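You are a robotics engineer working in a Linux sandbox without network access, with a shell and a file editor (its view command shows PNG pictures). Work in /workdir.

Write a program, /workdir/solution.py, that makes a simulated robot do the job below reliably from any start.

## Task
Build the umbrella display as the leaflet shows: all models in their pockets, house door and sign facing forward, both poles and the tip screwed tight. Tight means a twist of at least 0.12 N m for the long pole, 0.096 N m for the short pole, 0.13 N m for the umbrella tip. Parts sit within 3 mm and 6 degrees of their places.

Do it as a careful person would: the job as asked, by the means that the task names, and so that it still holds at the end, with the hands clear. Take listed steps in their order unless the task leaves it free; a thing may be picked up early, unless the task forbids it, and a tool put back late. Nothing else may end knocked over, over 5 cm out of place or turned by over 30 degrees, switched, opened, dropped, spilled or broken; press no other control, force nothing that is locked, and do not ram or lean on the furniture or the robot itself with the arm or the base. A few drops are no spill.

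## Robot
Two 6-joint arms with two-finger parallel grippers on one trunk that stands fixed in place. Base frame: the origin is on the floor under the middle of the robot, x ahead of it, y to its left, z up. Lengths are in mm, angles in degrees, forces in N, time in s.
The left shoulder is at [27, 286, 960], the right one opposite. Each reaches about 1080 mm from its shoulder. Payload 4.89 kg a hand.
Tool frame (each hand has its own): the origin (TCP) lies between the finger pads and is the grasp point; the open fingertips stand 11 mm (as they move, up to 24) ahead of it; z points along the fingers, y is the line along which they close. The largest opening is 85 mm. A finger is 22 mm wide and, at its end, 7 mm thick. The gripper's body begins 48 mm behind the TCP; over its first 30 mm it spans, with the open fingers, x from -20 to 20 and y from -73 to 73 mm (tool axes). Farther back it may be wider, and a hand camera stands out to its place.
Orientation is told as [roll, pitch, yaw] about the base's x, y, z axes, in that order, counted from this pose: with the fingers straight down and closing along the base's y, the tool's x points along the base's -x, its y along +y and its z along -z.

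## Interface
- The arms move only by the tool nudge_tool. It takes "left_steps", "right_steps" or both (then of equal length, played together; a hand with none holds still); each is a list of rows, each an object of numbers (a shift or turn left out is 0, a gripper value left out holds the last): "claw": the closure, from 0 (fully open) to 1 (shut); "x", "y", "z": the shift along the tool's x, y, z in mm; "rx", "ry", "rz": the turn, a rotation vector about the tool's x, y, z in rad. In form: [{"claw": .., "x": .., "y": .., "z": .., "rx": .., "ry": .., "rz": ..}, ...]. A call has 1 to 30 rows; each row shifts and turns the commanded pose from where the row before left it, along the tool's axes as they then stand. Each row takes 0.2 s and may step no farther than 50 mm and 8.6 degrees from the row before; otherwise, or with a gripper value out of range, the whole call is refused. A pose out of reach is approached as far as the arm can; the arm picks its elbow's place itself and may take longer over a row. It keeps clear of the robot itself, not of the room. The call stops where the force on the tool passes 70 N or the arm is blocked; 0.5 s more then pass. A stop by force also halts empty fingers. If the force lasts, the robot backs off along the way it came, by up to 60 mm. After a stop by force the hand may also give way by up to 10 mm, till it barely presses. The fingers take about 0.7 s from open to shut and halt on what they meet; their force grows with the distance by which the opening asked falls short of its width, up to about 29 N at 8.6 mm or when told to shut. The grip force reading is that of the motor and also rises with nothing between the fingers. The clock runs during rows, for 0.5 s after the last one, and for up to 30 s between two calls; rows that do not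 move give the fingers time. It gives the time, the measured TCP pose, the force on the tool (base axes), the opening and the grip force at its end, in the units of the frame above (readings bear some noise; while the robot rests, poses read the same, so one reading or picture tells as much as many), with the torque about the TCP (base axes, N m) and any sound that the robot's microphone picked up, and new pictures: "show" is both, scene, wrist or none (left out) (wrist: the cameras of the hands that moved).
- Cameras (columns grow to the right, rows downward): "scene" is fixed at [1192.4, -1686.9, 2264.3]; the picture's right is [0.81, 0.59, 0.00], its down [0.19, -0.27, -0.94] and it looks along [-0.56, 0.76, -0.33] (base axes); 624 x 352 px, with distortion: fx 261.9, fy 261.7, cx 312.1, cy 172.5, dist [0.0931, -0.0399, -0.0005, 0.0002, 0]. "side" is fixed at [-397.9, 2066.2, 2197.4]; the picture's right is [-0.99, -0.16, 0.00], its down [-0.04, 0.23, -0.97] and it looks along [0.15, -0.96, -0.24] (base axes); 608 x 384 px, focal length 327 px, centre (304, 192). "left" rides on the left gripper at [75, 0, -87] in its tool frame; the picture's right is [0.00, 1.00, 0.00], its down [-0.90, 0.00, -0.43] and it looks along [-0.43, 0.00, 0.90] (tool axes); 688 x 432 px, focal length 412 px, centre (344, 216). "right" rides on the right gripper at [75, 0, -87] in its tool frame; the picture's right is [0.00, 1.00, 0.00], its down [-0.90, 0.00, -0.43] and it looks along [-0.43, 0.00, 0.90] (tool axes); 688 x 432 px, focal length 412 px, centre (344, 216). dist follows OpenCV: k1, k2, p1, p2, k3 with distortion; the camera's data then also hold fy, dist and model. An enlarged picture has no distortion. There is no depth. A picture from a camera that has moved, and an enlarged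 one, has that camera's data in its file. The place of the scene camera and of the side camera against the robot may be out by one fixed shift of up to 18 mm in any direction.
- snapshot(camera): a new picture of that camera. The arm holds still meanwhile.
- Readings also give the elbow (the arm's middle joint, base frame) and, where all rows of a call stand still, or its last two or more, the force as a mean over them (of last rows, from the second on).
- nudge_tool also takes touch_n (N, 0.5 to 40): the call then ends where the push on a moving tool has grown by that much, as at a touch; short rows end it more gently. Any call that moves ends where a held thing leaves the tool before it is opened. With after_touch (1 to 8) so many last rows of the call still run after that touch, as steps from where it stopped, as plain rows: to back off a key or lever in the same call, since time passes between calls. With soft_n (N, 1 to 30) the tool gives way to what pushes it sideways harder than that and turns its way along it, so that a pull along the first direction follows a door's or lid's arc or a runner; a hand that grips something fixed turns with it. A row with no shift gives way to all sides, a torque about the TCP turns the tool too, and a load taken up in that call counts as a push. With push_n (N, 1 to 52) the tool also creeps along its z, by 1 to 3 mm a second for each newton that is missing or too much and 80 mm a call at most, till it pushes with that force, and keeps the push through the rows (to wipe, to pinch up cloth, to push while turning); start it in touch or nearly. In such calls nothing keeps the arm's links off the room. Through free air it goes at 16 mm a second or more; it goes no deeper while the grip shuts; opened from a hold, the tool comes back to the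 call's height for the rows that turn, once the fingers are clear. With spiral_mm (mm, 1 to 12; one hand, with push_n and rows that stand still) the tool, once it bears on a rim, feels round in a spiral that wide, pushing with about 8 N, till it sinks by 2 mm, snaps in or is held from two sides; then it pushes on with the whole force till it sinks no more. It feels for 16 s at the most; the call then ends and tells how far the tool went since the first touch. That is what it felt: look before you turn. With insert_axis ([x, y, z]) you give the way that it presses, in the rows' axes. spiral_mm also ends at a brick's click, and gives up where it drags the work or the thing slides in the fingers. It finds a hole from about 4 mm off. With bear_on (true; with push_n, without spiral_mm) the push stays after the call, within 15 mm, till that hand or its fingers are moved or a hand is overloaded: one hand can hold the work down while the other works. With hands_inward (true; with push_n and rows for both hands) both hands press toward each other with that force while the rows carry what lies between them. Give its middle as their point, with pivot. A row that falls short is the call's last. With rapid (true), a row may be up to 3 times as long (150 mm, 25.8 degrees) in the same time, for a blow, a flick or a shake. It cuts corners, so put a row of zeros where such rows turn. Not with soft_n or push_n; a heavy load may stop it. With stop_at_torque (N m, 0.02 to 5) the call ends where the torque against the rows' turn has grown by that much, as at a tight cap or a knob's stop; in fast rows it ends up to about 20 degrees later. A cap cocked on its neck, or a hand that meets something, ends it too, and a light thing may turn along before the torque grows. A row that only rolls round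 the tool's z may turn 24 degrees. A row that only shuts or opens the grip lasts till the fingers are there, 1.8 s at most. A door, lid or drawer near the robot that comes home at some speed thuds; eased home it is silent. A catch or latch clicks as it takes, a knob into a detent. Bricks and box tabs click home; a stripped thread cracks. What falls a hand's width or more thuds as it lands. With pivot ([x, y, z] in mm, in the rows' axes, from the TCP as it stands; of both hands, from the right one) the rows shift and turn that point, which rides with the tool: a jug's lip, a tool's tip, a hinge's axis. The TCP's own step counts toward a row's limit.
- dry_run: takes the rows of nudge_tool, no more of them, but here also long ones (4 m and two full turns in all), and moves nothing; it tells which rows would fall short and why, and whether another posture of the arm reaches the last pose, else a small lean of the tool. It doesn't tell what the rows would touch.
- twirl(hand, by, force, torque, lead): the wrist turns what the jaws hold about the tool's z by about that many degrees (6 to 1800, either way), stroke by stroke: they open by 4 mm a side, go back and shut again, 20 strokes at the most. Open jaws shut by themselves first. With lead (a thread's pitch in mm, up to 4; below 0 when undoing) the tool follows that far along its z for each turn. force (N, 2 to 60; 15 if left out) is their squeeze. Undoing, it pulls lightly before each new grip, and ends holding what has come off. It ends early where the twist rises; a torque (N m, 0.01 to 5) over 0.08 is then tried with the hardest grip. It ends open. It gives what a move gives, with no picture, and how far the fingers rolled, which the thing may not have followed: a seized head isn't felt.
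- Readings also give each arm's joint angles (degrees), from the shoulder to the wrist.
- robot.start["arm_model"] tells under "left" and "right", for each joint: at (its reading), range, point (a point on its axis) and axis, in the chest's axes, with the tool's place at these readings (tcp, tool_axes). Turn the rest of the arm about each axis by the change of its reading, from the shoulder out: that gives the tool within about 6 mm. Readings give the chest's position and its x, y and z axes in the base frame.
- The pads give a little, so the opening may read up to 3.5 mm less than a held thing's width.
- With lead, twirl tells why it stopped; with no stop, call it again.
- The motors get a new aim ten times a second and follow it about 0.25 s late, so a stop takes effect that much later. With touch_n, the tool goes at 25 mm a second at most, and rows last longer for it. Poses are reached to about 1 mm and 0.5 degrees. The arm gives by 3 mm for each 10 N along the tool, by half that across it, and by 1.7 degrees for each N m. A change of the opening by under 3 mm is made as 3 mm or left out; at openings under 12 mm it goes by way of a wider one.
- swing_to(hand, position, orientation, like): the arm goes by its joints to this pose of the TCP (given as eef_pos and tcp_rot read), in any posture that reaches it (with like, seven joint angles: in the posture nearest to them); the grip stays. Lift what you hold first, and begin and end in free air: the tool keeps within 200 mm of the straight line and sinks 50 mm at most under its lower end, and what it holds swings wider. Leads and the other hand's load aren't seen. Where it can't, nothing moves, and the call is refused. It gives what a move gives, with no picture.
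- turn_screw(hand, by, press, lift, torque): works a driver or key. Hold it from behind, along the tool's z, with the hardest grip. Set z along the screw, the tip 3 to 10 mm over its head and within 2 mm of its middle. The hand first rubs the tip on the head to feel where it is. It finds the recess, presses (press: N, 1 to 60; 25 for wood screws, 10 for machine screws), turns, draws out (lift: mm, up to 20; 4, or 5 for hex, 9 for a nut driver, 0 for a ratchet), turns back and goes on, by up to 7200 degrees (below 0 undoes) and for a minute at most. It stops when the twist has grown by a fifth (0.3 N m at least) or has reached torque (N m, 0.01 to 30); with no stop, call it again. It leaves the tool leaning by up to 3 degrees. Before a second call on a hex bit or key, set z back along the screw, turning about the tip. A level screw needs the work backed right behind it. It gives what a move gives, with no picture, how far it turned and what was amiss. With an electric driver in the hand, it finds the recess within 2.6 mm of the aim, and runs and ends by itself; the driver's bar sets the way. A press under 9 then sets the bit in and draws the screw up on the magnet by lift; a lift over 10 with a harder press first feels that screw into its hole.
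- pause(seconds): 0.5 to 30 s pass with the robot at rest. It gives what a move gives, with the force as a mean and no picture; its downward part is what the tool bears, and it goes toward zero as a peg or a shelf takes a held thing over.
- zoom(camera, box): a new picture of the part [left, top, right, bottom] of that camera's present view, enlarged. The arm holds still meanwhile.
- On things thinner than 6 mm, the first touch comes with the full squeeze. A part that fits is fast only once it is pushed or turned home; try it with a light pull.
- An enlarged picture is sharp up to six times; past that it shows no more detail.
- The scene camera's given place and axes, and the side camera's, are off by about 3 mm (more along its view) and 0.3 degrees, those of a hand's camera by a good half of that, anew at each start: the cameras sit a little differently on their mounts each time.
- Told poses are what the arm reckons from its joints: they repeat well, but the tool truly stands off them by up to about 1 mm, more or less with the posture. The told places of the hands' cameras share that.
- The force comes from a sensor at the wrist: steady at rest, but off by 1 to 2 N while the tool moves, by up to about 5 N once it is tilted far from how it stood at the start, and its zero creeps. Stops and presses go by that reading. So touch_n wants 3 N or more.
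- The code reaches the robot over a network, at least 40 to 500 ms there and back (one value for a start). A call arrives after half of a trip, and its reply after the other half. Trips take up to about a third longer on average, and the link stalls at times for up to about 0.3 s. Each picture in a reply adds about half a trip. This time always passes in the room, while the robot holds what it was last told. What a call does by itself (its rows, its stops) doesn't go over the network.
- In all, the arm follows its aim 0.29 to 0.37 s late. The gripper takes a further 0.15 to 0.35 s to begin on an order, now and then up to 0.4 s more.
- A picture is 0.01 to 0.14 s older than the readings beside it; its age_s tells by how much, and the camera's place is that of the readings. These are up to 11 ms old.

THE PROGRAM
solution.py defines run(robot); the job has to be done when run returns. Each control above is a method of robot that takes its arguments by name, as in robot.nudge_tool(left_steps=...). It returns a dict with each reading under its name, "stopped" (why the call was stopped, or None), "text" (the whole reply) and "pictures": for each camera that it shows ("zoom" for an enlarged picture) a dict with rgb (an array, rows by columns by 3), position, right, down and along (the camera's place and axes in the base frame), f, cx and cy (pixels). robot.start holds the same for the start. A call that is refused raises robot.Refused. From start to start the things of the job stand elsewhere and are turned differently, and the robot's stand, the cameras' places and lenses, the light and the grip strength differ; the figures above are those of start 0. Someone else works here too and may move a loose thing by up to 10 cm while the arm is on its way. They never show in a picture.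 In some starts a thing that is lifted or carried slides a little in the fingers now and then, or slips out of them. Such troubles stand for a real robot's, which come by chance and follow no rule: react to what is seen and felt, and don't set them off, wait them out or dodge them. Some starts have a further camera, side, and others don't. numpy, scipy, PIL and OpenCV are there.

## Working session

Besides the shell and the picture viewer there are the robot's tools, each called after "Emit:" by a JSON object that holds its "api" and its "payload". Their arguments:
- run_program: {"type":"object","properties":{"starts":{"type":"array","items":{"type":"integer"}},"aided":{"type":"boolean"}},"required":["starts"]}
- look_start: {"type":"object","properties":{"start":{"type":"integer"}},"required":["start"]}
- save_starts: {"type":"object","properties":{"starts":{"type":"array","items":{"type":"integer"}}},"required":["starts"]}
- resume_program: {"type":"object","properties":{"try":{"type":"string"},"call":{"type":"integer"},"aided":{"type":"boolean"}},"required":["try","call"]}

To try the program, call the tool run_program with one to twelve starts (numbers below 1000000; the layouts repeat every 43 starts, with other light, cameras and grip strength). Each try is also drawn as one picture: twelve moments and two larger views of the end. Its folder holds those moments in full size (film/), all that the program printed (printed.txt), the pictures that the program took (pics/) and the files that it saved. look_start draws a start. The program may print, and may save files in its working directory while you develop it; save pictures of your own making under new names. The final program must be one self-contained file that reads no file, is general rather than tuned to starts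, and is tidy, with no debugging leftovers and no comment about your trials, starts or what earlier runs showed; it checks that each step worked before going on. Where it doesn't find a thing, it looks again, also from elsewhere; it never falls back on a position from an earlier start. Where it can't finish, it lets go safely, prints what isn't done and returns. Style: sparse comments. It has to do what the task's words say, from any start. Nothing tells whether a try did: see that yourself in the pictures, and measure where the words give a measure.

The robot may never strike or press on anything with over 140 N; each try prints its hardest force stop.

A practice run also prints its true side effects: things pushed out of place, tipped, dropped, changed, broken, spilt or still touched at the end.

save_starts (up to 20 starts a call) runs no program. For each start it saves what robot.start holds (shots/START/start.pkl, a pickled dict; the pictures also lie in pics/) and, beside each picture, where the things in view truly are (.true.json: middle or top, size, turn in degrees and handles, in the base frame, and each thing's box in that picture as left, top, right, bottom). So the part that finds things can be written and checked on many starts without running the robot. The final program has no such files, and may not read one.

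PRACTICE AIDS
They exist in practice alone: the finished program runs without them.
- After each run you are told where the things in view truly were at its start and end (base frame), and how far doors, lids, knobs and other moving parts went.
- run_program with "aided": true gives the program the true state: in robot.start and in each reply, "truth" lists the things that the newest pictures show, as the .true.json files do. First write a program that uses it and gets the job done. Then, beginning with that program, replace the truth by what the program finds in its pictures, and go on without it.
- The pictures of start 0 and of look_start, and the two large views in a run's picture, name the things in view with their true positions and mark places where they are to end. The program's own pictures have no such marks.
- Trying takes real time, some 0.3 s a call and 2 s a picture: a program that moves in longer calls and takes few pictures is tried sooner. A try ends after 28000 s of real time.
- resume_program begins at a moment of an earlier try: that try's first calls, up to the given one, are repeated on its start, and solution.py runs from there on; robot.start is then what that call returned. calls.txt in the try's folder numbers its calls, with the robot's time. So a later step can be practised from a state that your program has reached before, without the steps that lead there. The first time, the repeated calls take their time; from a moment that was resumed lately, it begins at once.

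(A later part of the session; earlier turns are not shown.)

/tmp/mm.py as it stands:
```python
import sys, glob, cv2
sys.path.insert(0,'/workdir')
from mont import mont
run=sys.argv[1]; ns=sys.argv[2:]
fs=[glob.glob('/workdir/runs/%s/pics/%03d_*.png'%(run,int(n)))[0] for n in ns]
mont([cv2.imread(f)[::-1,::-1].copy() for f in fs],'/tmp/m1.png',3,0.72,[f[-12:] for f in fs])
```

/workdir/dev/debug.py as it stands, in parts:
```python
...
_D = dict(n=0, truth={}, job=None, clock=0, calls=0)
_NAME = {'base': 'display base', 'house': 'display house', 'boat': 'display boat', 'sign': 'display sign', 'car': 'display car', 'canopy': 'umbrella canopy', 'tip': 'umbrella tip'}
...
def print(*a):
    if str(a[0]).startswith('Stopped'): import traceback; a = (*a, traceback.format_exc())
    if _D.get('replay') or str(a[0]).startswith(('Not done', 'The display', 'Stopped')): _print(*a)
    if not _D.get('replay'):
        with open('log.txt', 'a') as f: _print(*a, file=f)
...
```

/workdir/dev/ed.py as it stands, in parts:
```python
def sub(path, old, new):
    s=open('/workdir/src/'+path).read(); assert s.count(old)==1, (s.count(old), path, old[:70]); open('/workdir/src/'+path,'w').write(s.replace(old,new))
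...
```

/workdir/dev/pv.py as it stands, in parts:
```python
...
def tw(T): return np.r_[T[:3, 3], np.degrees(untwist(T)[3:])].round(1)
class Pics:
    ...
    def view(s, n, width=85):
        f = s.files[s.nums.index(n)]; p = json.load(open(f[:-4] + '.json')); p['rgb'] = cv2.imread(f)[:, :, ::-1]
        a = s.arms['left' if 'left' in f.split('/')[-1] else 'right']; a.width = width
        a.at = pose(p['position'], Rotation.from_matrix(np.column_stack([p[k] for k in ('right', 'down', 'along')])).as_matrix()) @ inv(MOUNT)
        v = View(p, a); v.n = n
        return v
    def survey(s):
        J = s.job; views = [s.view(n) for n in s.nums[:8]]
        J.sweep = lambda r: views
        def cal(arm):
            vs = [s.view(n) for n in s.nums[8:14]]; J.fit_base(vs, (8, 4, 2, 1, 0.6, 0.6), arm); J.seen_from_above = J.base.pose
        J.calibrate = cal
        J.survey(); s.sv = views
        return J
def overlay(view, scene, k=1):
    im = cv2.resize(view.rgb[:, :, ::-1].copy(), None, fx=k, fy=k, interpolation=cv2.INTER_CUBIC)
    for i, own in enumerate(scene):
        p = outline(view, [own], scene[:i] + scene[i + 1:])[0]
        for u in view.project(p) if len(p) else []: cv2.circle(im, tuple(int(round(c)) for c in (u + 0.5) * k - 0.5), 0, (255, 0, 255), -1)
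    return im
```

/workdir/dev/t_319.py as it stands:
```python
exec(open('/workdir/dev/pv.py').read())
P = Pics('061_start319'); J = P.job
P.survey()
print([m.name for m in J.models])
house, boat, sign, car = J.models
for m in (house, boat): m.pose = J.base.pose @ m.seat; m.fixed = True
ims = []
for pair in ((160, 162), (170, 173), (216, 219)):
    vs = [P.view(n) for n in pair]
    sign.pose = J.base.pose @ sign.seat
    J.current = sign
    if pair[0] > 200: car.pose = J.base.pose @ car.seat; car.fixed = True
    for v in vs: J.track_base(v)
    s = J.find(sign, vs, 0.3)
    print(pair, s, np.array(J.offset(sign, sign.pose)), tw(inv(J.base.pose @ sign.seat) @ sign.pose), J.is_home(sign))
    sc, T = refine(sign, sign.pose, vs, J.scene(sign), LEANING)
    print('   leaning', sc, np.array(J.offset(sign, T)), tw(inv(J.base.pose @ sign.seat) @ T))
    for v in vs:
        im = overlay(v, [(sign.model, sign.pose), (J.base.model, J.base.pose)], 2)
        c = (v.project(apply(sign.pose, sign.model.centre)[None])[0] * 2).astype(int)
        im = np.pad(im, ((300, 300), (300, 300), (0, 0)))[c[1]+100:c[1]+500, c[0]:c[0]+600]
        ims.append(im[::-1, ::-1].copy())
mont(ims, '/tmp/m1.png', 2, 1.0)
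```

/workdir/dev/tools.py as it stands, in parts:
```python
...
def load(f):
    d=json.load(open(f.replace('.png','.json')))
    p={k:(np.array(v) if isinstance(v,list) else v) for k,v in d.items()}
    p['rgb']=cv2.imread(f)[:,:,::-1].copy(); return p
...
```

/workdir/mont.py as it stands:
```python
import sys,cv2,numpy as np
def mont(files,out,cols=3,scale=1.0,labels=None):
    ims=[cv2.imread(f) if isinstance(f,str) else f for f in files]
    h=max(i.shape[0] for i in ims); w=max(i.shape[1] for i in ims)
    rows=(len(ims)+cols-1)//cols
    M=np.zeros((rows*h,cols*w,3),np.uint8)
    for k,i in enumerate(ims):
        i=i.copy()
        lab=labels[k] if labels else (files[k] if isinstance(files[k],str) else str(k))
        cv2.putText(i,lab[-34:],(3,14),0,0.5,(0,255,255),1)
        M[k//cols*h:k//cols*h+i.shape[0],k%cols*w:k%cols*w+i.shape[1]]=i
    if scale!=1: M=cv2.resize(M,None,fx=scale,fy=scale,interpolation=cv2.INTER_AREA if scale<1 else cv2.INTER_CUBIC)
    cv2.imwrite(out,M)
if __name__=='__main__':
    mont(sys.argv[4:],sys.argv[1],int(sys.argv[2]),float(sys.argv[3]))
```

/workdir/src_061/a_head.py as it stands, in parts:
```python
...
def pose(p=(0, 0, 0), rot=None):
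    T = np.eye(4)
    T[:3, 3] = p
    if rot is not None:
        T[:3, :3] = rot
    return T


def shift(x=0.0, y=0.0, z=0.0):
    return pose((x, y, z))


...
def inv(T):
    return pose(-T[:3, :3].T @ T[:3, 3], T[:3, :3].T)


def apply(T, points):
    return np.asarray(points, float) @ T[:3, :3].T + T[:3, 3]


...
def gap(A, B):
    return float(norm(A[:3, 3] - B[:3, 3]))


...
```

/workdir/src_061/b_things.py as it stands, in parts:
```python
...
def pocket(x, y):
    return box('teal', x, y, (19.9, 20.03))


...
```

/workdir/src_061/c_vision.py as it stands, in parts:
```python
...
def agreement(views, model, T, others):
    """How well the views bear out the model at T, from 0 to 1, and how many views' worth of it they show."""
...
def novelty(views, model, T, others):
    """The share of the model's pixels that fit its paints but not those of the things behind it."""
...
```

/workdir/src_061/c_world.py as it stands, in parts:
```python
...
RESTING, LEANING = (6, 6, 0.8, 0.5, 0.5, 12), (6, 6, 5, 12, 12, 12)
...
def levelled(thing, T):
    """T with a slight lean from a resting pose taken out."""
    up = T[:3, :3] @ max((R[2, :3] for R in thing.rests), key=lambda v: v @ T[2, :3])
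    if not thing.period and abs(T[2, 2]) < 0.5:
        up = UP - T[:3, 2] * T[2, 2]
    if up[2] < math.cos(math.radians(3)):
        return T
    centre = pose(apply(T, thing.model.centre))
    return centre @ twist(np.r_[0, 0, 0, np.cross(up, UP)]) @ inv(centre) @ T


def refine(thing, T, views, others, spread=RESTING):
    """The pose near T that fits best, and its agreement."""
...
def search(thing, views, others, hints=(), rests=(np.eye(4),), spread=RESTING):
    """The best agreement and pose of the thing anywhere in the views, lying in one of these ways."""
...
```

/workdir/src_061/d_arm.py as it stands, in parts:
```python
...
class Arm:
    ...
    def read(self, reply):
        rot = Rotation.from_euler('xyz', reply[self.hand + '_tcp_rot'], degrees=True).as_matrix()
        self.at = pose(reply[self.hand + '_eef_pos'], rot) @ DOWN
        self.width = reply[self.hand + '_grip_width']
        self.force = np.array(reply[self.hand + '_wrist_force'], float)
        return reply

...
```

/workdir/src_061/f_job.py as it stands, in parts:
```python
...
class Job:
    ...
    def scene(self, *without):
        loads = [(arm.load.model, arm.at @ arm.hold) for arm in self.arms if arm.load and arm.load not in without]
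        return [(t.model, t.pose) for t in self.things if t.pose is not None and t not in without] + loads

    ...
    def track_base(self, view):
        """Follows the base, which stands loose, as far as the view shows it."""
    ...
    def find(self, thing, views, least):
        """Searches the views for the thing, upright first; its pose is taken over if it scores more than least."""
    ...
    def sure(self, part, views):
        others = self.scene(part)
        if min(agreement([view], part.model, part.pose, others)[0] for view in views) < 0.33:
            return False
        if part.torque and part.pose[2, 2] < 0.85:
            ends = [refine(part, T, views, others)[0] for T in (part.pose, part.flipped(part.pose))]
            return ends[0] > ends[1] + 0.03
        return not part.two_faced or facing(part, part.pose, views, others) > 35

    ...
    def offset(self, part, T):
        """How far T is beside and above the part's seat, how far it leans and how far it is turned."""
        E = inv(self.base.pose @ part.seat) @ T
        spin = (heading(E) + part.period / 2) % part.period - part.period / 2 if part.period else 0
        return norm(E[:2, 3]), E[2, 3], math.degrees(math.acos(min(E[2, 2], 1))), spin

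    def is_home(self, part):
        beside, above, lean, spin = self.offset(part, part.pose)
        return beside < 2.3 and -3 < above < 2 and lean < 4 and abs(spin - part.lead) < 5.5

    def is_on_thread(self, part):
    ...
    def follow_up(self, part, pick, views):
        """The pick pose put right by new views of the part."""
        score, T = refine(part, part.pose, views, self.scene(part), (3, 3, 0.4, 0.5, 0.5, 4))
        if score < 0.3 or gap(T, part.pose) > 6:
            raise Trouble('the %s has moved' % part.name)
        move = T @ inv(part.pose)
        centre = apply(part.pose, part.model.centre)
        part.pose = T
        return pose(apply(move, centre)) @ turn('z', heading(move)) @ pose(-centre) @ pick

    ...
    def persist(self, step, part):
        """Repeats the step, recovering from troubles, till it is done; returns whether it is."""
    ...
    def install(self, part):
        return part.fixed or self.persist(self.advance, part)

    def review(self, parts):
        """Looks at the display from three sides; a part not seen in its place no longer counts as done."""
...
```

```bash
cd /workdir && grep -l "sign has moved" runs/0[45][0-9]_*/printed.txt runs/06*/printed.txt | tr '\n' ' '; echo; grep -c "sign" runs/05[2-9]_*/printed.txt runs/06*/printed.txt | grep -v ":0" | tr '\n' ' '; echo; cat dev/debug.py; cat dev/e_state.py; cat build.sh; grep -n "def novelty" -A16 src/c_vision.py; grep -n "def agreement" -A32 src/c_vision.py; cat src/e_plan.py
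```

```text
runs/061_start319/printed.txt 
runs/059_start280/printed.txt:1 runs/059_start286/printed.txt:2 runs/059_start999990/printed.txt:1 runs/060_start999990/printed.txt:1 runs/061_start319/printed.txt:1 runs/061_start343/printed.txt:1 


# ================= DEBUG (dev builds only)
import time as _time, pickle as _pickle, os as _os
np.set_printoptions(precision=2, suppress=True, linewidth=200)
_D = dict(n=0, truth={}, job=None, clock=0, calls=0)
_NAME = {'base': 'display base', 'house': 'display house', 'boat': 'display boat', 'sign': 'display sign', 'car': 'display car', 'canopy': 'umbrella canopy', 'tip': 'umbrella tip'}
_print = print
def print(*a):
    if str(a[0]).startswith('Stopped'): import traceback; a = (*a, traceback.format_exc())
    if _D.get('replay') or str(a[0]).startswith(('Not done', 'The display', 'Stopped')): _print(*a)
    if not _D.get('replay'):
        with open('log.txt', 'a') as f: _print(*a, file=f)
def _p(*a): print('[%3d]' % _D['calls'], *a)
def _tw(T): return np.r_[T[:3, 3], np.degrees(untwist(T)[3:])].round(2)
def _err(t):
    x = _D['truth'].get(_NAME.get(t.name, t.name))
    if not x or t.pose is None: return ''
    return 'err %s yaw %.0f tilt %.0f/%s' % ((apply(t.pose, t.model.centre) - x['centre']).round(1), (heading(t.pose) - x['yaw'] + t.period / 2) % t.period - t.period / 2 if t.period else 0, lean_of(t.pose), x['tilt'])
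def _rec(k, kw, out):
    if _D.get('replay'): return
    o = dict(out); o['pictures'] = {c: {a: b for a, b in p.items() if a != 'rgb'} for c, p in out.get('pictures', {}).items()}
    with open('replies.pkl', 'ab') as f: _pickle.dump((k, kw, o), f)
class _Robot:
    def __init__(s, r): s.r = r; s.start = r.start; s.Refused = r.Refused
    def __getattr__(s, k):
        def f(**kw):
            out = getattr(s.r, k)(**kw); _D['calls'] += 1; _D['clock'] = out.get('clock', _D['clock'])
            for t in out.get('truth', []): _D['truth'][t['name']] = t
            _rec(k, kw, out)
            if k == 'twirl' or 'push_n' in kw: _p('   ', k, {a: b for a, b in kw.items() if 'steps' not in a and a != 'insert_axis'}, 'TIGHT' if 'torque asked' in out['text'] else '', [(a, out[a]) for a in out if 'rolled' in a or 'went' in a], out.get('left_eef_pos'))
            elif out.get('stopped') and 'as much as was asked' not in out['stopped']: _p('    stopped:', out['stopped'][:150], out.get('left_eef_pos'), out.get('left_wrist_force'))
            for a in out:
                if 'sound' in a or 'heard' in a: _p('    sound', out[a])
            return out
        return f
def _wrap(cls, name, after=None, before=None):
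    f = getattr(cls, name)
    def g(self, *a, **k):
        if before: before(self, *a, **k)
        r = f(self, *a, **k)
        if after: after(self, r, *a, **k)
        return r
    setattr(cls, name, g)
def _overlay(job, view, *a):
    _D['job'] = job; _D['view'] = view
    im = view.rgb[:, :, ::-1].copy(); sc = job.scene()
    for i, own in enumerate(sc):
        if own[0] in (job.leaflet.model, job.neighbour.model): continue
        p = outline(view, [own], sc[:i] + sc[i + 1:])[0]
        if len(p): im[view.index(view.project(p))] = (255, 0, 255)
    cv2.imwrite('o%03d.jpg' % _D['calls'], im[::-1, ::-1])
_wrap(Job, 'look', lambda j, v, *a: _overlay(j, v))
_wrap(Job, 'survey', lambda j, r: _p('survey', [(t.name, _err(t) if t.pose is not None else None) for t in j.kit if t.pose is None or norm(apply(t.pose, t.model.centre) - _D['truth'].get(_NAME.get(t.name, t.name), dict(centre=apply(t.pose, t.model.centre)))['centre']) > 8]))
_wrap(Job, 'calibrate', lambda j, r, arm: _p('calibrated', arm.hand, _tw(arm.lens_fix), _tw(j.base.pose)))
_wrap(Job, 'find', lambda j, r, t, v, least: j.table_top is not None and _p('  find%d' % len(v), '%.2f' % r, v[-1].arm.hand[0], None if t.pose is None else t.pose[:3, 3].round(1), 'off', None if t.pose is None else np.round(j.offset(t, t.pose), 1), _err(t)))
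_wrap(Job, 'take', lambda j, r, p, pl, *a: _p('  took', p.name, 'width', pl.arm.width), lambda j, p, pl, *a: _p('  plan', p.name, pl.arm.hand, 'cost %.1f' % pl.cost, 'grip', pl.grip.axis, pl.grip.width, 'open', pl.opening, 'lean %.0f/%.0f' % (lean_of(pl.pick), lean_of(pl.goal @ inv(pl.lying) @ pl.pick)), 'goal', pl.goal[:3, 3]))
def _hold(j, r, arm):
    v = _D['view']; _overlay(j, v); x = _D['truth'].get(_NAME.get(arm.load.name, arm.load.name))
    err = apply(inv(v.tool), [apply(v.tool @ arm.hold, arm.load.model.centre), x['centre']]) if x else np.zeros((2, 3))
    _p('  hold', 'stayed %.2f' % stayed(_D['ref'], v, arm.load.model, _D['hold']), 'same %.1f' % (arm.hold - _D['hold'])[1, 3] if arm.hold_view is _D['ref'] else _tw(arm.hold @ inv(_D['hold']))[3:].round(1).tolist() + [round(gap(arm.hold, _D['hold']), 1)], 'q %.2f' % agreement([v], arm.load.model, v.tool @ arm.hold, j.scene(arm.load))[0], 'est-true', (err[0] - err[1]).round(1), 'tilt %.0f/%s' % (lean_of(v.tool @ arm.hold), x and x['tilt']), 'off', _tw(inv(j.base.pose @ arm.load.seat) @ arm.at @ arm.hold)[:3].round(1))
    _D['holds'].append((_D['refcall'] if _D['ref'] is _D.get('ref0') else _D['refcall'], _D['calls'], arm.load.name, _D['hold'], arm.hold, [(t.name, t.pose) for t in j.things if t.pose is not None]))
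    if arm.hold_view is not _D['ref']: _D['refcall'] = _D['calls']
    if not _D.get('replay'): _pickle.dump(_D['holds'], open('holds.pkl', 'wb'))
_D['holds'] = []
_wrap(Job, 'check_hold', _hold, lambda j, arm: _D.update(hold=arm.hold, ref=arm.hold_view))
_wrap(Job, 'fit_hold', lambda j, r, arm, view, *a: view is arm.hold_view and _D.update(refcall=_D['calls']))
_wrap(Job, 'install', lambda j, r, p: _p('INSTALLED' if r else 'FAILED', p.name, 'cpu %.0f' % _time.process_time()), lambda j, p: _p('==', p.name))
_wrap(Job, 'drag', None, lambda j, p: _p('  DRAG', p.name))
_wrap(Job, 'sink', lambda j, r, arm, part, short, free: _p('  sink', 'in' if r else 'MISS', '%.1f' % short()))
_run = run
def run(robot):
    for t in robot.start.get('truth', []): _D['truth'][t['name']] = t
    _rec('start', {}, robot.start)
    _run(_Robot(robot))
def run(robot):
    s = robot.start
    print(s['stopped'], s['left_eef_pos'], s['left_tcp_rot'], s['left_wrist_force'], s['left_grip_width'], [(k, s[k]) for k in s if 'sound' in k])
    r = robot.snapshot(camera='left')
    print([(t['name'], t['centre'], t['yaw'], t['tilt']) for t in r['truth'] if 'sign' in t['name'] or 'base' in t['name'] or 'tip' in t['name']])
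#!/bin/bash
# build.sh [dev files...]
cd /workdir
cat src/a_head.py src/b_shapes.py src/b_things.py src/c_vision.py src/c_world.py src/d_arm.py src/e_plan.py src/f_job.py "$@" > solution.py
python -m py_compile solution.py
205:def novelty(views, model, T, others):
206-    """The share of the model's pixels that fit its paints but not those of the things behind it."""
207-    fresh = [np.zeros(1)]
208-    for view in views:
209-        pixels, _ = window(view, model, T, 40)
210-        pixels = pixels[view.inside(pixels)]
211-        _, paint, owner = view.cast(pixels, [(model, T)] + others)
212-        pixels, paint = pixels[owner == 0], paint[owner == 0]
213-        fresh.append(view.paints[(paint, *view.index(pixels))] * view.unexplained(pixels, others))
214-    return np.concatenate(fresh).mean()
183:def agreement(views, model, T, others):
184-    """How well the views bear out the model at T, from 0 to 1, and how many views' worth of it they show."""
185-    colour, found, sought, shown = np.zeros((2, len(PAINTS))), 0.0, 1e-6, 0.0
186-    for view in views:
187-        pixels, _ = window(view, model, T, 56)
188-        whole = (cast(view.lens[:3, 3], view.rays(pixels), [(model, T)])[2] == 0).sum()
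189-        pixels = pixels[view.inside(pixels)]
190-        _, paint, owner = view.cast(pixels, [(model, T)] + others)
191-        pixels, paint = pixels[owner == 0], paint[owner == 0]
192-        if len(pixels) < 0.15 * whole + 1:
193-            continue
194-        shown += len(pixels) / whole
195-        colour += [np.bincount(paint, w, len(PAINTS)) for w in (view.paints[(paint, *view.index(pixels))], None)]
196-        points, normals, target, clear, distinct = trace(view, [(model, T)], others, 1.2)
197-        near = abs(target - (view.project(points) * normals).sum(1)) < 0.7 + 0.5 * view.scale(apply(T, model.centre))
198-        weight = np.where(distinct, 1, 0.25)
199-        found += weight @ (near & (clear > np.where(distinct, 0.12, 0.3)))
200-        sought += weight.sum()
201-    share = np.sqrt(colour[1])
202-    return (colour[0] / np.maximum(share, 1)).sum() / max(share.sum(), 1) * found / sought, shown
203-
204-
205-def novelty(views, model, T, others):
206-    """The share of the model's pixels that fit its paints but not those of the things behind it."""
207-    fresh = [np.zeros(1)]
208-    for view in views:
209-        pixels, _ = window(view, model, T, 40)
210-        pixels = pixels[view.inside(pixels)]
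211-        _, paint, owner = view.cast(pixels, [(model, T)] + others)
212-        pixels, paint = pixels[owner == 0], paint[owner == 0]
213-        fresh.append(view.paints[(paint, *view.index(pixels))] * view.unexplained(pixels, others))
214-    return np.concatenate(fresh).mean()


# ---------------------------------------------------------------- planning

Plan = namedtuple('Plan', 'cost arm grip lying pick opening goal')
CROWDING = {12: 0, 7: 0.2, 4: 0.8, 2: 2.5, 1: 5}  # cost of working with that much clearance
HOVER, DRAG = 45, 20


def takes(part, T):
    """Cost, grip, the part's pose and the tool's pose for each way to take the part at T."""
    T = levelled(part, T)
    for grip in part.grips:
        if grip.axis is not None:
            spins = [0, 180]
        elif abs(T[2, 2]) > 0.85:
            spins = range(0, 360, 15)
        else:
            spins = [math.degrees(math.atan2(T[2, 1], T[2, 0])) + a for a in (0, 180)]
        for spin in spins:
            if grip.axis is None:
                lying, across = T, (T @ turn('z', spin))[:3, Y]
                if not part.period:
                    lying = T @ turn('z', spin)
            else:
                lying, across = T, T[:3, grip.axis] * (-1 if spin else 1)
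            if abs(across[2]) > 0.4:
                continue
            down = across * across[2] - UP
            square = max((s * T[:3, k] for k in range(3) for s in (1, -1)), key=lambda v: v @ down)
            down = square if square @ down > 0.9 and abs(square @ across) < 0.01 else down / norm(down)
            frame = pose(apply(T, grip.point), np.column_stack([np.cross(across, down), across, down]))
            for tilt, (rank, depth) in product(range(-60, 61, 15), enumerate(grip.depths)):
                for side in (0, 4, -4, 8, -8) if tilt or abs(T[2, 2]) < 0.85 else (0,):
                    pick = frame @ turn('y', tilt) @ shift(side, 0, depth - fingertip(grip.width))
                    shallow = max(1.5 - depth - 5 * abs(pick[:3, Z] @ T[:3, Z]), 0) * (grip.axis is None)
                    cost = grip.cost + (lean_of(pick) / 30) ** 2 + rank + (side / 5) ** 2 + 5 * shallow
                    yield cost, grip, lying, pick


def fits(part, hold, width):
    """Whether the shut fingers touch the part only with their pads."""
    points = apply(inv(hold), hand_points(round(width) + 3))
    points = points[norm(points - part.model.centre) < part.model.radius + 2]
    return all(((points @ s.normals.T + s.offsets).max(1) > 1).all() for s in part.model.solids)


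def elbow_room(arm, room, T, width, opening):
    """The clearance of the hand at T, opened that far and free to shut; 0 if it can't get there from above."""
    q = arm.joints(T)
    if q is None or arm.joints(shift(z=HOVER) @ T) is None or not room.above(arm.links(q), 60, 62):
        return 0
    return room.clearance(apply(T @ shift(z=fingertip(width) - fingertip(opening)), hand_points(round(opening))))


def strain(q):
    """The cost of a posture of the wrist."""
    return max(q[3], 0) + q[4] ** 2 + abs(q[5]) / 8


def placing(arm, room, part, hold, width, goals, roll=0):
    """The cheapest of the goal poses for a part held like this, with its cost."""
    options, best = [], (math.inf, None)
    for goal in goals:
        T = goal @ inv(hold)
        q = arm.joints(T) if -T[2, 2] > 0.2 else None
        if q is not None and arm.joints(shift(z=part.entry + 30) @ T) is not None:
            options.append(((lean_of(T) / 30) ** 2 + strain(q) + abs(q[5] - roll) / 8, T, goal))
    for cost, T, goal in sorted(options, key=lambda o: o[0]):
        if cost >= best[0]:
            break
        cost += CROWDING.get(elbow_room(arm, room, T, width, min(width + 6, 85)), math.inf)
        if cost < best[0]:
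            best = cost, goal
    return best


def plan_move(arms, room, part, T, goals):
    """The cheapest way for one hand to take the part at T and set it down at one of the goals."""
    best, fitting, placings = None, {}, {}
    for cost, grip, lying, pick in sorted(takes(part, T), key=lambda t: t[0]):
        if best and cost >= best.cost:
            break
        hold = inv(pick) @ lying
        key = (hold.round(2) + 0.0).tobytes()
        for arm in arms:
            q = arm.joints(pick)
            if q is not None and key not in fitting:
                fitting[key] = fits(part, hold, grip.width)
            if q is None or not fitting[key]:
                continue
            if (arm, key) not in placings:
                placings[arm, key] = placing(arm, room, part, hold, grip.width, goals)
            total = cost + placings[arm, key][0] + strain(q) + 1.5 * (arm.side < 0)
            for play in (7, 4, 2):
                if total + CROWDING[play] >= (best.cost if best else math.inf):
                    break
                opening = min(grip.width + 2 * play + 1, 85)
                clear = min(elbow_room(arm, room, pick, grip.width, opening), play + 5 * (play == 7))
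                if clear and (not best or total + CROWDING[clear] < best.cost):
                    best = Plan(total + CROWDING[clear], arm, grip, lying, pick, opening, placings[arm, key][1])
    return best


def plan_drag(arms, room, part):
    """An arm, its pose with the shut fingertips on the part, and a shift that draws the part into the open."""
    points, spot = apply(part.pose, part.skin), apply(part.pose, part.anchor)
    spot[2] = points[norm(points[:, :2] - spot[:2]) < 9, 2].max()
    level = max(points[:, 2].min(), TABLE)
    free = cv2.distanceTransform((room.heights[1] < level + 4).astype(np.uint8), cv2.DIST_L2, 5)

    def openness(course):
        way = [points + turn('z', course)[:3, X] * DRAG * k for k in (0.3, 0.6, 1)]
        return np.sqrt(np.minimum(free[map_cells(np.vstack(way))], 40)).mean()

    for lean, course in product((0, 30), sorted(range(0, 360, 15), key=openness)[:-7:-1]):
        move = pose(turn('z', course)[:3, X] * DRAG)
        for ahead, roll, arm in product((0, 3), (0, 180, 90, 270), arms):
            tips = pose(spot) @ turn('z', course) @ shift(ahead) @ turn('y', lean)
            T = tips @ shift(z=fingertip(0)) @ turn('z', roll) @ DOWN
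            if elbow_room(arm, room, T, 0, 0) and elbow_room(arm, room, move @ T, 0, 0):
                return arm, T, move
    raise Stuck('no hand can take the %s' % part.name)


def route(arm, room, goal):
    """Poses that take the hand and its load to the goal, as low as is safely clear; None if there are none."""
    points = hand_points(round(min(arm.width, 85)))[::3]
    if arm.load:
        points = np.vstack([points, apply(arm.hold, arm.load.skin)])

    def raised(T, level):
        T = shift(z=max(level - T[2, 3], 0)) @ T
        inward = (arm.root - T[:3, 3]) * (1, 1, 0)
        nearer = (pose(inward / norm(inward) * d) @ T for d in range(0, 150, 10))
        return next((U for U in nearer if arm.joints(U, 4) is not None), T)

    def clear(T):
        q = arm.joints(T, 4)
        return q is not None and room.above(apply(T, points), 25, 18) and room.above(arm.links(q), 60, 75)

    lowest = min(arm.aim[2, 3], goal[2, 3])
    for level in np.arange(lowest if arm.load else max(lowest, TABLE + 125), 1250, 10 if arm.load else 20):
        A, B = raised(arm.aim, level), raised(goal, level)
        arc = arm.arc(A, B, 32 if arm.load else 46)
        if arc and clear(A) and all(map(clear, arc)):
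            up, down = between(arm.aim, A, 25), between(B, goal, 20)
            return up * (gap(arm.aim, A) > 0.1) + arc + down * (gap(B, goal) > 0.1)
    return None


def vantages(arm, room, centre, stand_off, leans=(0, 20, 40)):
    """Lean and pose for each way in which the arm can look at the point."""
    outward = math.degrees(math.atan2(*(centre - arm.root)[1::-1]))
    for lean, yaw in product(leans, range(-150, 151, 15)):
        T = pose(centre) @ turn('z', outward) @ turn('y', -lean) @ turn('z', yaw) @ DOWN @ shift(22, 0, -stand_off)
        q = arm.joints(T)
        if q is not None and room.above(apply(T, hand_points(85)[::3]), 25, 20) and room.above(arm.links(q), 60, 80):
            yield lean, T


def diverse(options, count):
    """That many poses out of the vantages, as unlike each other as can be."""
    chosen = [T for _, T in options[:1]]

    def novelty(option):
        lean, T = option
        return min(angle(T, U) + 2 * abs(lean - lean_of(U)) for U in chosen) - lean

    while 0 < len(chosen) < count:
        chosen.append(max(options, key=novelty)[1])
    return chosen
```

```bash
cd /workdir && cat >> dev/t_319.py <<'EOF'
car.pose = None; car.fixed = False
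vs = [P.view(n) for n in (160, 162)]
sign.pose = J.base.pose @ sign.seat
for v in vs: J.track_base(v)
J.find(sign, vs, 0.3)
v = P.view(166, 30); J.track_base(v)
o = J.scene(sign)
sc, T = refine(sign, sign.pose, [v], o, (3, 3, 0.4, 0.5, 0.5, 4))
print('166', sc, tw(inv(J.base.pose @ sign.seat) @ sign.pose), tw(inv(J.base.pose @ sign.seat) @ T), agreement([v], sign.model, T, o), agreement([v], sign.model, sign.pose, o), novelty([v], sign.model, T, o))
for d in ((0, 10), (30, 0), (0, -8)):
    U = sign.pose @ shift(*d); print(d, agreement([v], sign.model, U, o))
mont([overlay(v, [(sign.model, T), (J.base.model, J.base.pose)], 2)[::-1, ::-1].copy()], '/tmp/m1.png', 1, 1.0)
EOF
python dev/t_319.py | tail -4
```

```text
166 0.14343621443932145 [-2.2  0.6  1.7  0.3  2.8  0.1] [-1.   0.   1.6 -0.   0.1 -0. ] (np.float64(0.47050567003386534), np.float64(1.0)) (np.float64(0.5412509978109408), np.float64(1.0)) 0.0013872694086145471
(0, 10) (np.float64(0.1049234011307416), np.float64(0.984984984984985))
(30, 0) (np.float64(0.1307500756036703), np.float64(1.0))
(0, -8) (np.float64(0.040410962188877714), np.float64(1.0))
```

```bash
cd /workdir && python - <<'EOF'
import glob, re, numpy as np, math
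half = dict(house=22, boat=33, sign=55, car=36)
rows = {k: [] for k in half}
sinks = {k: [] for k in half}
for f in sorted(glob.glob('runs/0[3-6]*/log.txt')):
    L = open(f).read().split('\n'); last = None; cur = None
    for l in L:
        m = re.search(r'== (\w+)', l)
        if m: cur = m[1]; last = None
        m = re.search(r'find2 .*off \[([^\]]*)\]', l)
        if m: last = [float(x) for x in m[1].split()]
        m = re.search(r'sink in ([-\d.]+)', l)
        if m and cur in half: sinks[cur].append(float(m[1]))
        m = re.search(r'INSTALLED (\w+)', l)
        if m and m[1] in half and last:
            rows[m[1]].append(last + [last[1] + half[m[1]] * math.sin(math.radians(last[2]))]); last = None
for k, r in rows.items():
    r = np.array(r); print(k, len(r), 'p50', np.percentile(r, 50, 0).round(1), 'p95', np.percentile(r, 95, 0).round(1), 'max', r.max(0).round(1), 'top', np.sort(r[:, 4])[-6:].round(1))
    print('   short', np.percentile(sinks[k], (5, 50, 95)).round(1), np.sort(sinks[k])[-6:])
EOF
ls runs | sed 's/_.*//' | uniq -c | tail -30 | tr '\n' ' '; sed -n 1,60p dev/ed.py
```

```text
house 76 p50 [ 0.4 -1.   0.3  0.2 -0.8] p95 [0.7 0.4 0.7 0.5 0.4] max [1.5 0.9 0.9 0.6 0.9] top [0.4 0.4 0.5 0.6 0.6 0.9]
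   short [-1.2 -0.8 -0.2] [-0.3 -0.2 -0.1  0.   0.1  0.2]
boat 76 p50 [ 0.4 -0.1  0.2  0.2  0.1] p95 [0.9 1.3 0.9 0.6 1.5] max [1.1 1.6 1.4 1.1 1.7] top [1.4 1.4 1.6 1.6 1.7 1.7]
   short [-1.2 -0.5  0.2] [-0.   0.2  0.4  0.6  1.3  1.5]
sign 77 p50 [ 0.4 -0.7  0.2  0.1 -0.5] p95 [0.9 0.  0.4 0.3 0.3] max [1.8 0.3 0.6 0.4 0.4] top [0.2 0.3 0.3 0.4 0.4 0.4]
   short [-2.  -1.4  1.2] [1.  1.2 1.3 1.6 1.9 2.1]
car 76 p50 [ 0.5 -0.6  0.9  0.2 -0.1] p95 [1.4 0.1 3.3 0.6 1.8] max [1.7 1.5 3.8 0.9 3.6] top [1.7 1.7 1.8 2.  2.  3.6]
   short [-1.4 -0.7  0.2] [0.1 0.2 0.3 0.7 1.9 2.3]
      4 032       1 033       1 034       1 035       1 036      12 037       1 038       1 039      12 040      12 041       1 042      11 043      12 044       6 045       1 046       1 047      12 048       1 049       1 050       1 051       1 052       1 053       1 054      12 055       1 056       6 057      12 058      12 059       1 060      12 061 def sub(path, old, new):
    s=open('/workdir/src/'+path).read(); assert s.count(old)==1, (s.count(old), path, old[:70]); open('/workdir/src/'+path,'w').write(s.replace(old,new))
def cut(path, a, b, new):
    s=open('/workdir/src/'+path).read(); assert s.count(a)==1,(s.count(a),a); i=s.index(a); j=s.index(b,i+1) if b else len(s); open('/workdir/src/'+path,'w').write(s[:i]+new+s[j:])
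```

```bash
cd /workdir && python /tmp/mm.py 061_start335 562 564 566 && cp /tmp/m1.png /tmp/m2.png && cat > dev/t_335.py <<'EOF'
exec(open('/workdir/dev/pv.py').read())
P = Pics(sys.argv[1]); J = P.job
P.survey()
for m in J.parts: m.pose = J.base.pose @ m.seat; m.fixed = True
vs = [P.view(n) for n in P.nums[-3:]]
for v in vs: J.track_base(v)
for m in J.models:
    sc, T = refine(m, m.pose, vs, J.scene(m), (6, 6, 3, 4, 4, 8))
    print(m.name, round(sc, 2), np.round(agreement(vs, m.model, T, J.scene(m)), 2), np.array(J.offset(m, T)))
EOF
python dev/t_335.py 061_start335
```

```text
house 0.74 [0.77 0.48] [  0.75   1.07   0.04 179.61]
boat 0.18 [0.41 0.22] [ 2.25 -0.44  2.07 -0.11]
sign 0.88 [0.88 2.9 ] [ 0.71  0.07  0.45 -0.02]
car 0.46 [0.46 0.96] [ 0.9   0.54  1.44 -0.54]
```

View /tmp/m2.png

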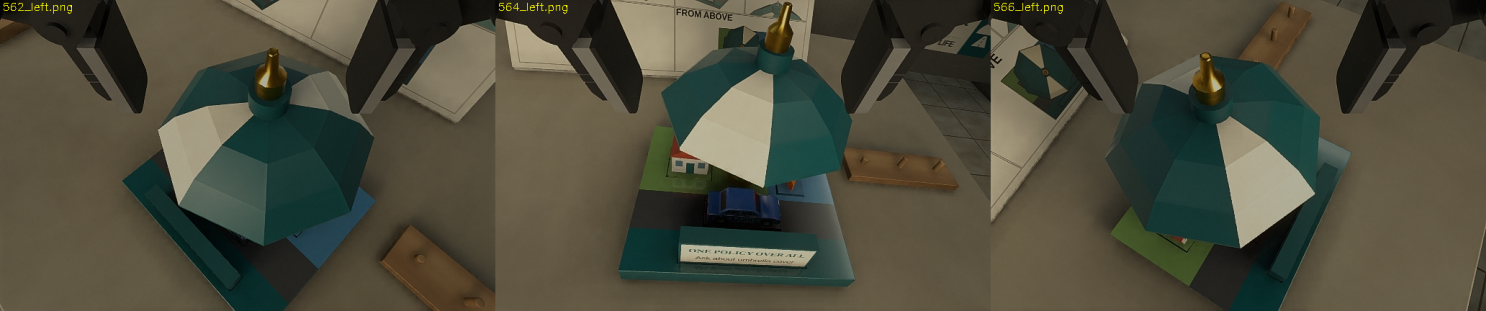

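```bash
cd /workdir && python - <<'EOF'
exec(open('dev/ed.py').read())
sub('c_world.py', "    if up[2] < math.cos(math.radians(3)):\n", "    if up[2] < math.cos(math.radians(3 if thing.model.radius < 50 else 2)):\n")
sub('f_job.py', """        return beside < 2.3 and -3 < above < 2 and lean < 4 and abs(spin - part.lead) < 5.5
""", """        near = beside < 2.3 and -3 < above < 2 and lean < 4 and abs(spin - part.lead) < 5.5
        return near and (part.stacked or not self.is_on_rim(part))

    def is_on_rim(self, part):
        \"\"\"Whether a corner of the model's foot has stayed up on the rim of its pocket.\"\"\"
        foot = part.model.solids[0].corners
        return (apply(part.pose, foot) - apply(self.base.pose @ part.seat, foot))[:, 2].max() > 3
""")
sub('f_job.py', """        score, T = refine(part, part.pose, views, self.scene(part), (3, 3, 0.4, 0.5, 0.5, 4))
        if score < 0.3 or gap(T, part.pose) > 6:
""", """        others = self.scene(part)
        score, T = refine(part, part.pose, views, others, (3, 3, 0.4, 0.5, 0.5, 4))
        outlined = agreement(views, part.model, T, others)[0] > 0.35  # all there is to see against its own paint
        if not (score > 0.3 or outlined) or gap(T, part.pose) > 6:
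""")
EOF
python - <<'EOF'
exec(open('/workdir/dev/pv.py').read())
J = Job(NS(start=pickle.load(open('/workdir/shots/0/start.pkl', 'rb')), Refused=KeyError))
print([(t.name, round(t.model.radius)) for t in J.kit])
EOF
python dev/t_319.py
cat > dev/e_rim.py <<'EOF'


# models only; the first insertion of each is set off on purpose and let go however it stands
import random as _random
_first = {}
_ss, _sink, _home, _insp = Job.seat_shift, Job.sink, Job.is_home, Job.inspect
def _seat_shift(j, view, sight):
    M = _ss(j, view, sight)
    if j.current.name not in _first:
        long = (j.base.pose)[:3, Y if j.current.name == 'boat' else X]
        M = pose(long * _random.choice((-1, 1)) * _random.uniform(1.8, 2.6)) @ M
    return M
def _sink2(j, arm, part, short, free):
    r = _sink(j, arm, part, short, free)
    if part.name not in _first:
        _first[part.name] = 1; print('FIRST', part.name, r, '%.1f' % short())
        return True
    return r
def _inspect(j, part):
    _D['pair'] = _insp(j, part); return _D['pair']
def _home2(j, part):
    r = _home(j, part)
    if j.offset(part, part.pose)[0] < 12:
        foot = part.model.solids[0].corners; x = _D['truth'].get(_NAME[part.name])
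        lift = lambda T: (apply(T, foot) - apply(j.base.pose @ part.seat, foot))[:, 2].max()
        F = refine(part, part.pose, _D['pair'], j.scene(part), LEANING)[1]
        print('HOME', part.name, r, np.round(j.offset(part, part.pose), 1), 'lift %.1f free %.1f' % (lift(part.pose), lift(F)), 'true z', x['centre'][2], 'tilt', x['tilt'])
    return r
Job.seat_shift, Job.sink, Job.is_home, Job.inspect = _seat_shift, _sink2, _home2, _inspect
def _build(j):
    j.survey()
    for part in filter(j.perch, j.parts): j.persist(j.withdraw, part)
    for part in j.models: j.install(part)
    j.review(j.models)
    print('END', [(p.name, p.fixed, _D['truth'][_NAME[p.name]]['centre'][2], _D['truth'][_NAME[p.name]]['tilt']) for p in j.models])
Job.build = _build
EOF
./build.sh dev/debug.py dev/e_rim.py
```

```text
[('base', 133), ('pole board', 80), ('house', 38), ('boat', 39), ('sign', 59), ('car', 42), ('foot ring', 16), ('long pole', 40), ('short pole', 39), ('canopy', 88), ('tip', 17)]
['house', 'boat', 'sign', 'car']
(160, 162) 0.9240239426533997 [2.15 2.35 2.72 0.17] [-2.1 -0.3  2.4  0.2  2.7  0.2] False
   leaning 0.8809560755236111 [2.43 2.49 3.34 0.02] [-2.4 -0.2  2.5  0.2  3.3  0. ]
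(170, 173) 0.9223860040290262 [2.22 1.88 2.51 0.1 ] [-2.2  0.2  1.9  0.3  2.5  0.1] False
   leaning 0.8853480309320031 [ 2.57  2.06  3.27 -0.12] [-2.6  0.2  2.1  0.3  3.3 -0.1]
(216, 219) 0.9484788444688084 [ 2.79  1.92  3.33 -0.04] [-2.8  0.1  1.9 -0.   3.3 -0. ] False
   leaning 0.9476159087445389 [ 2.78  1.92  3.33 -0.04] [-2.8  0.1  1.9 -0.1  3.3 -0. ]
166 0.18213200250326234 [-2.2  0.6  1.7  0.3  2.8  0.1] [-2.   0.1  1.7  0.3  2.9  0. ] (np.float64(0.5877447700862337), np.float64(1.0)) (np.float64(0.5412509978109408), np.float64(1.0)) 0.0028236607710520425
(0, 10) (np.float64(0.1049234011307416), np.float64(0.984984984984985))
(30, 0) (np.float64(0.1307500756036703), np.float64(1.0))
(0, -8) (np.float64(0.040410962188877714), np.float64(1.0))
```

```bash
cd /workdir && cat > /tmp/b335.py <<'EOF'
exec(open('/workdir/dev/pv.py').read())
P = Pics('061_start335'); J = P.job
P.survey()
for m in J.models: m.pose = J.base.pose @ m.seat; m.fixed = True
boat = J.models[1]
for n in P.nums[20:]:
    v = P.view(n)
    s, shown = agreement([v], boat.model, boat.pose, J.scene(boat))
    if shown > 0.8 and s > 0.3 and n > 380:
        sc, T = refine(boat, boat.pose, [v], J.scene(boat))
        print(n, round(sc, 2), np.array(J.offset(boat, T)))
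EOF
python /tmp/b335.py
```

```text
382 0.72 [ 0.51 -0.06  0.07  0.44]
388 0.73 [ 0.57 -0.22  0.11  0.29]
402 0.7 [ 0.64 -0.19  0.01  0.31]
404 0.66 [ 0.56 -0.17  0.14  0.29]
406 0.73 [0.53 0.08 0.02 0.12]
409 0.64 [ 0.42 -0.22  0.09 -0.08]
411 0.26 [ 0.56 -0.1   0.03  0.65]
```

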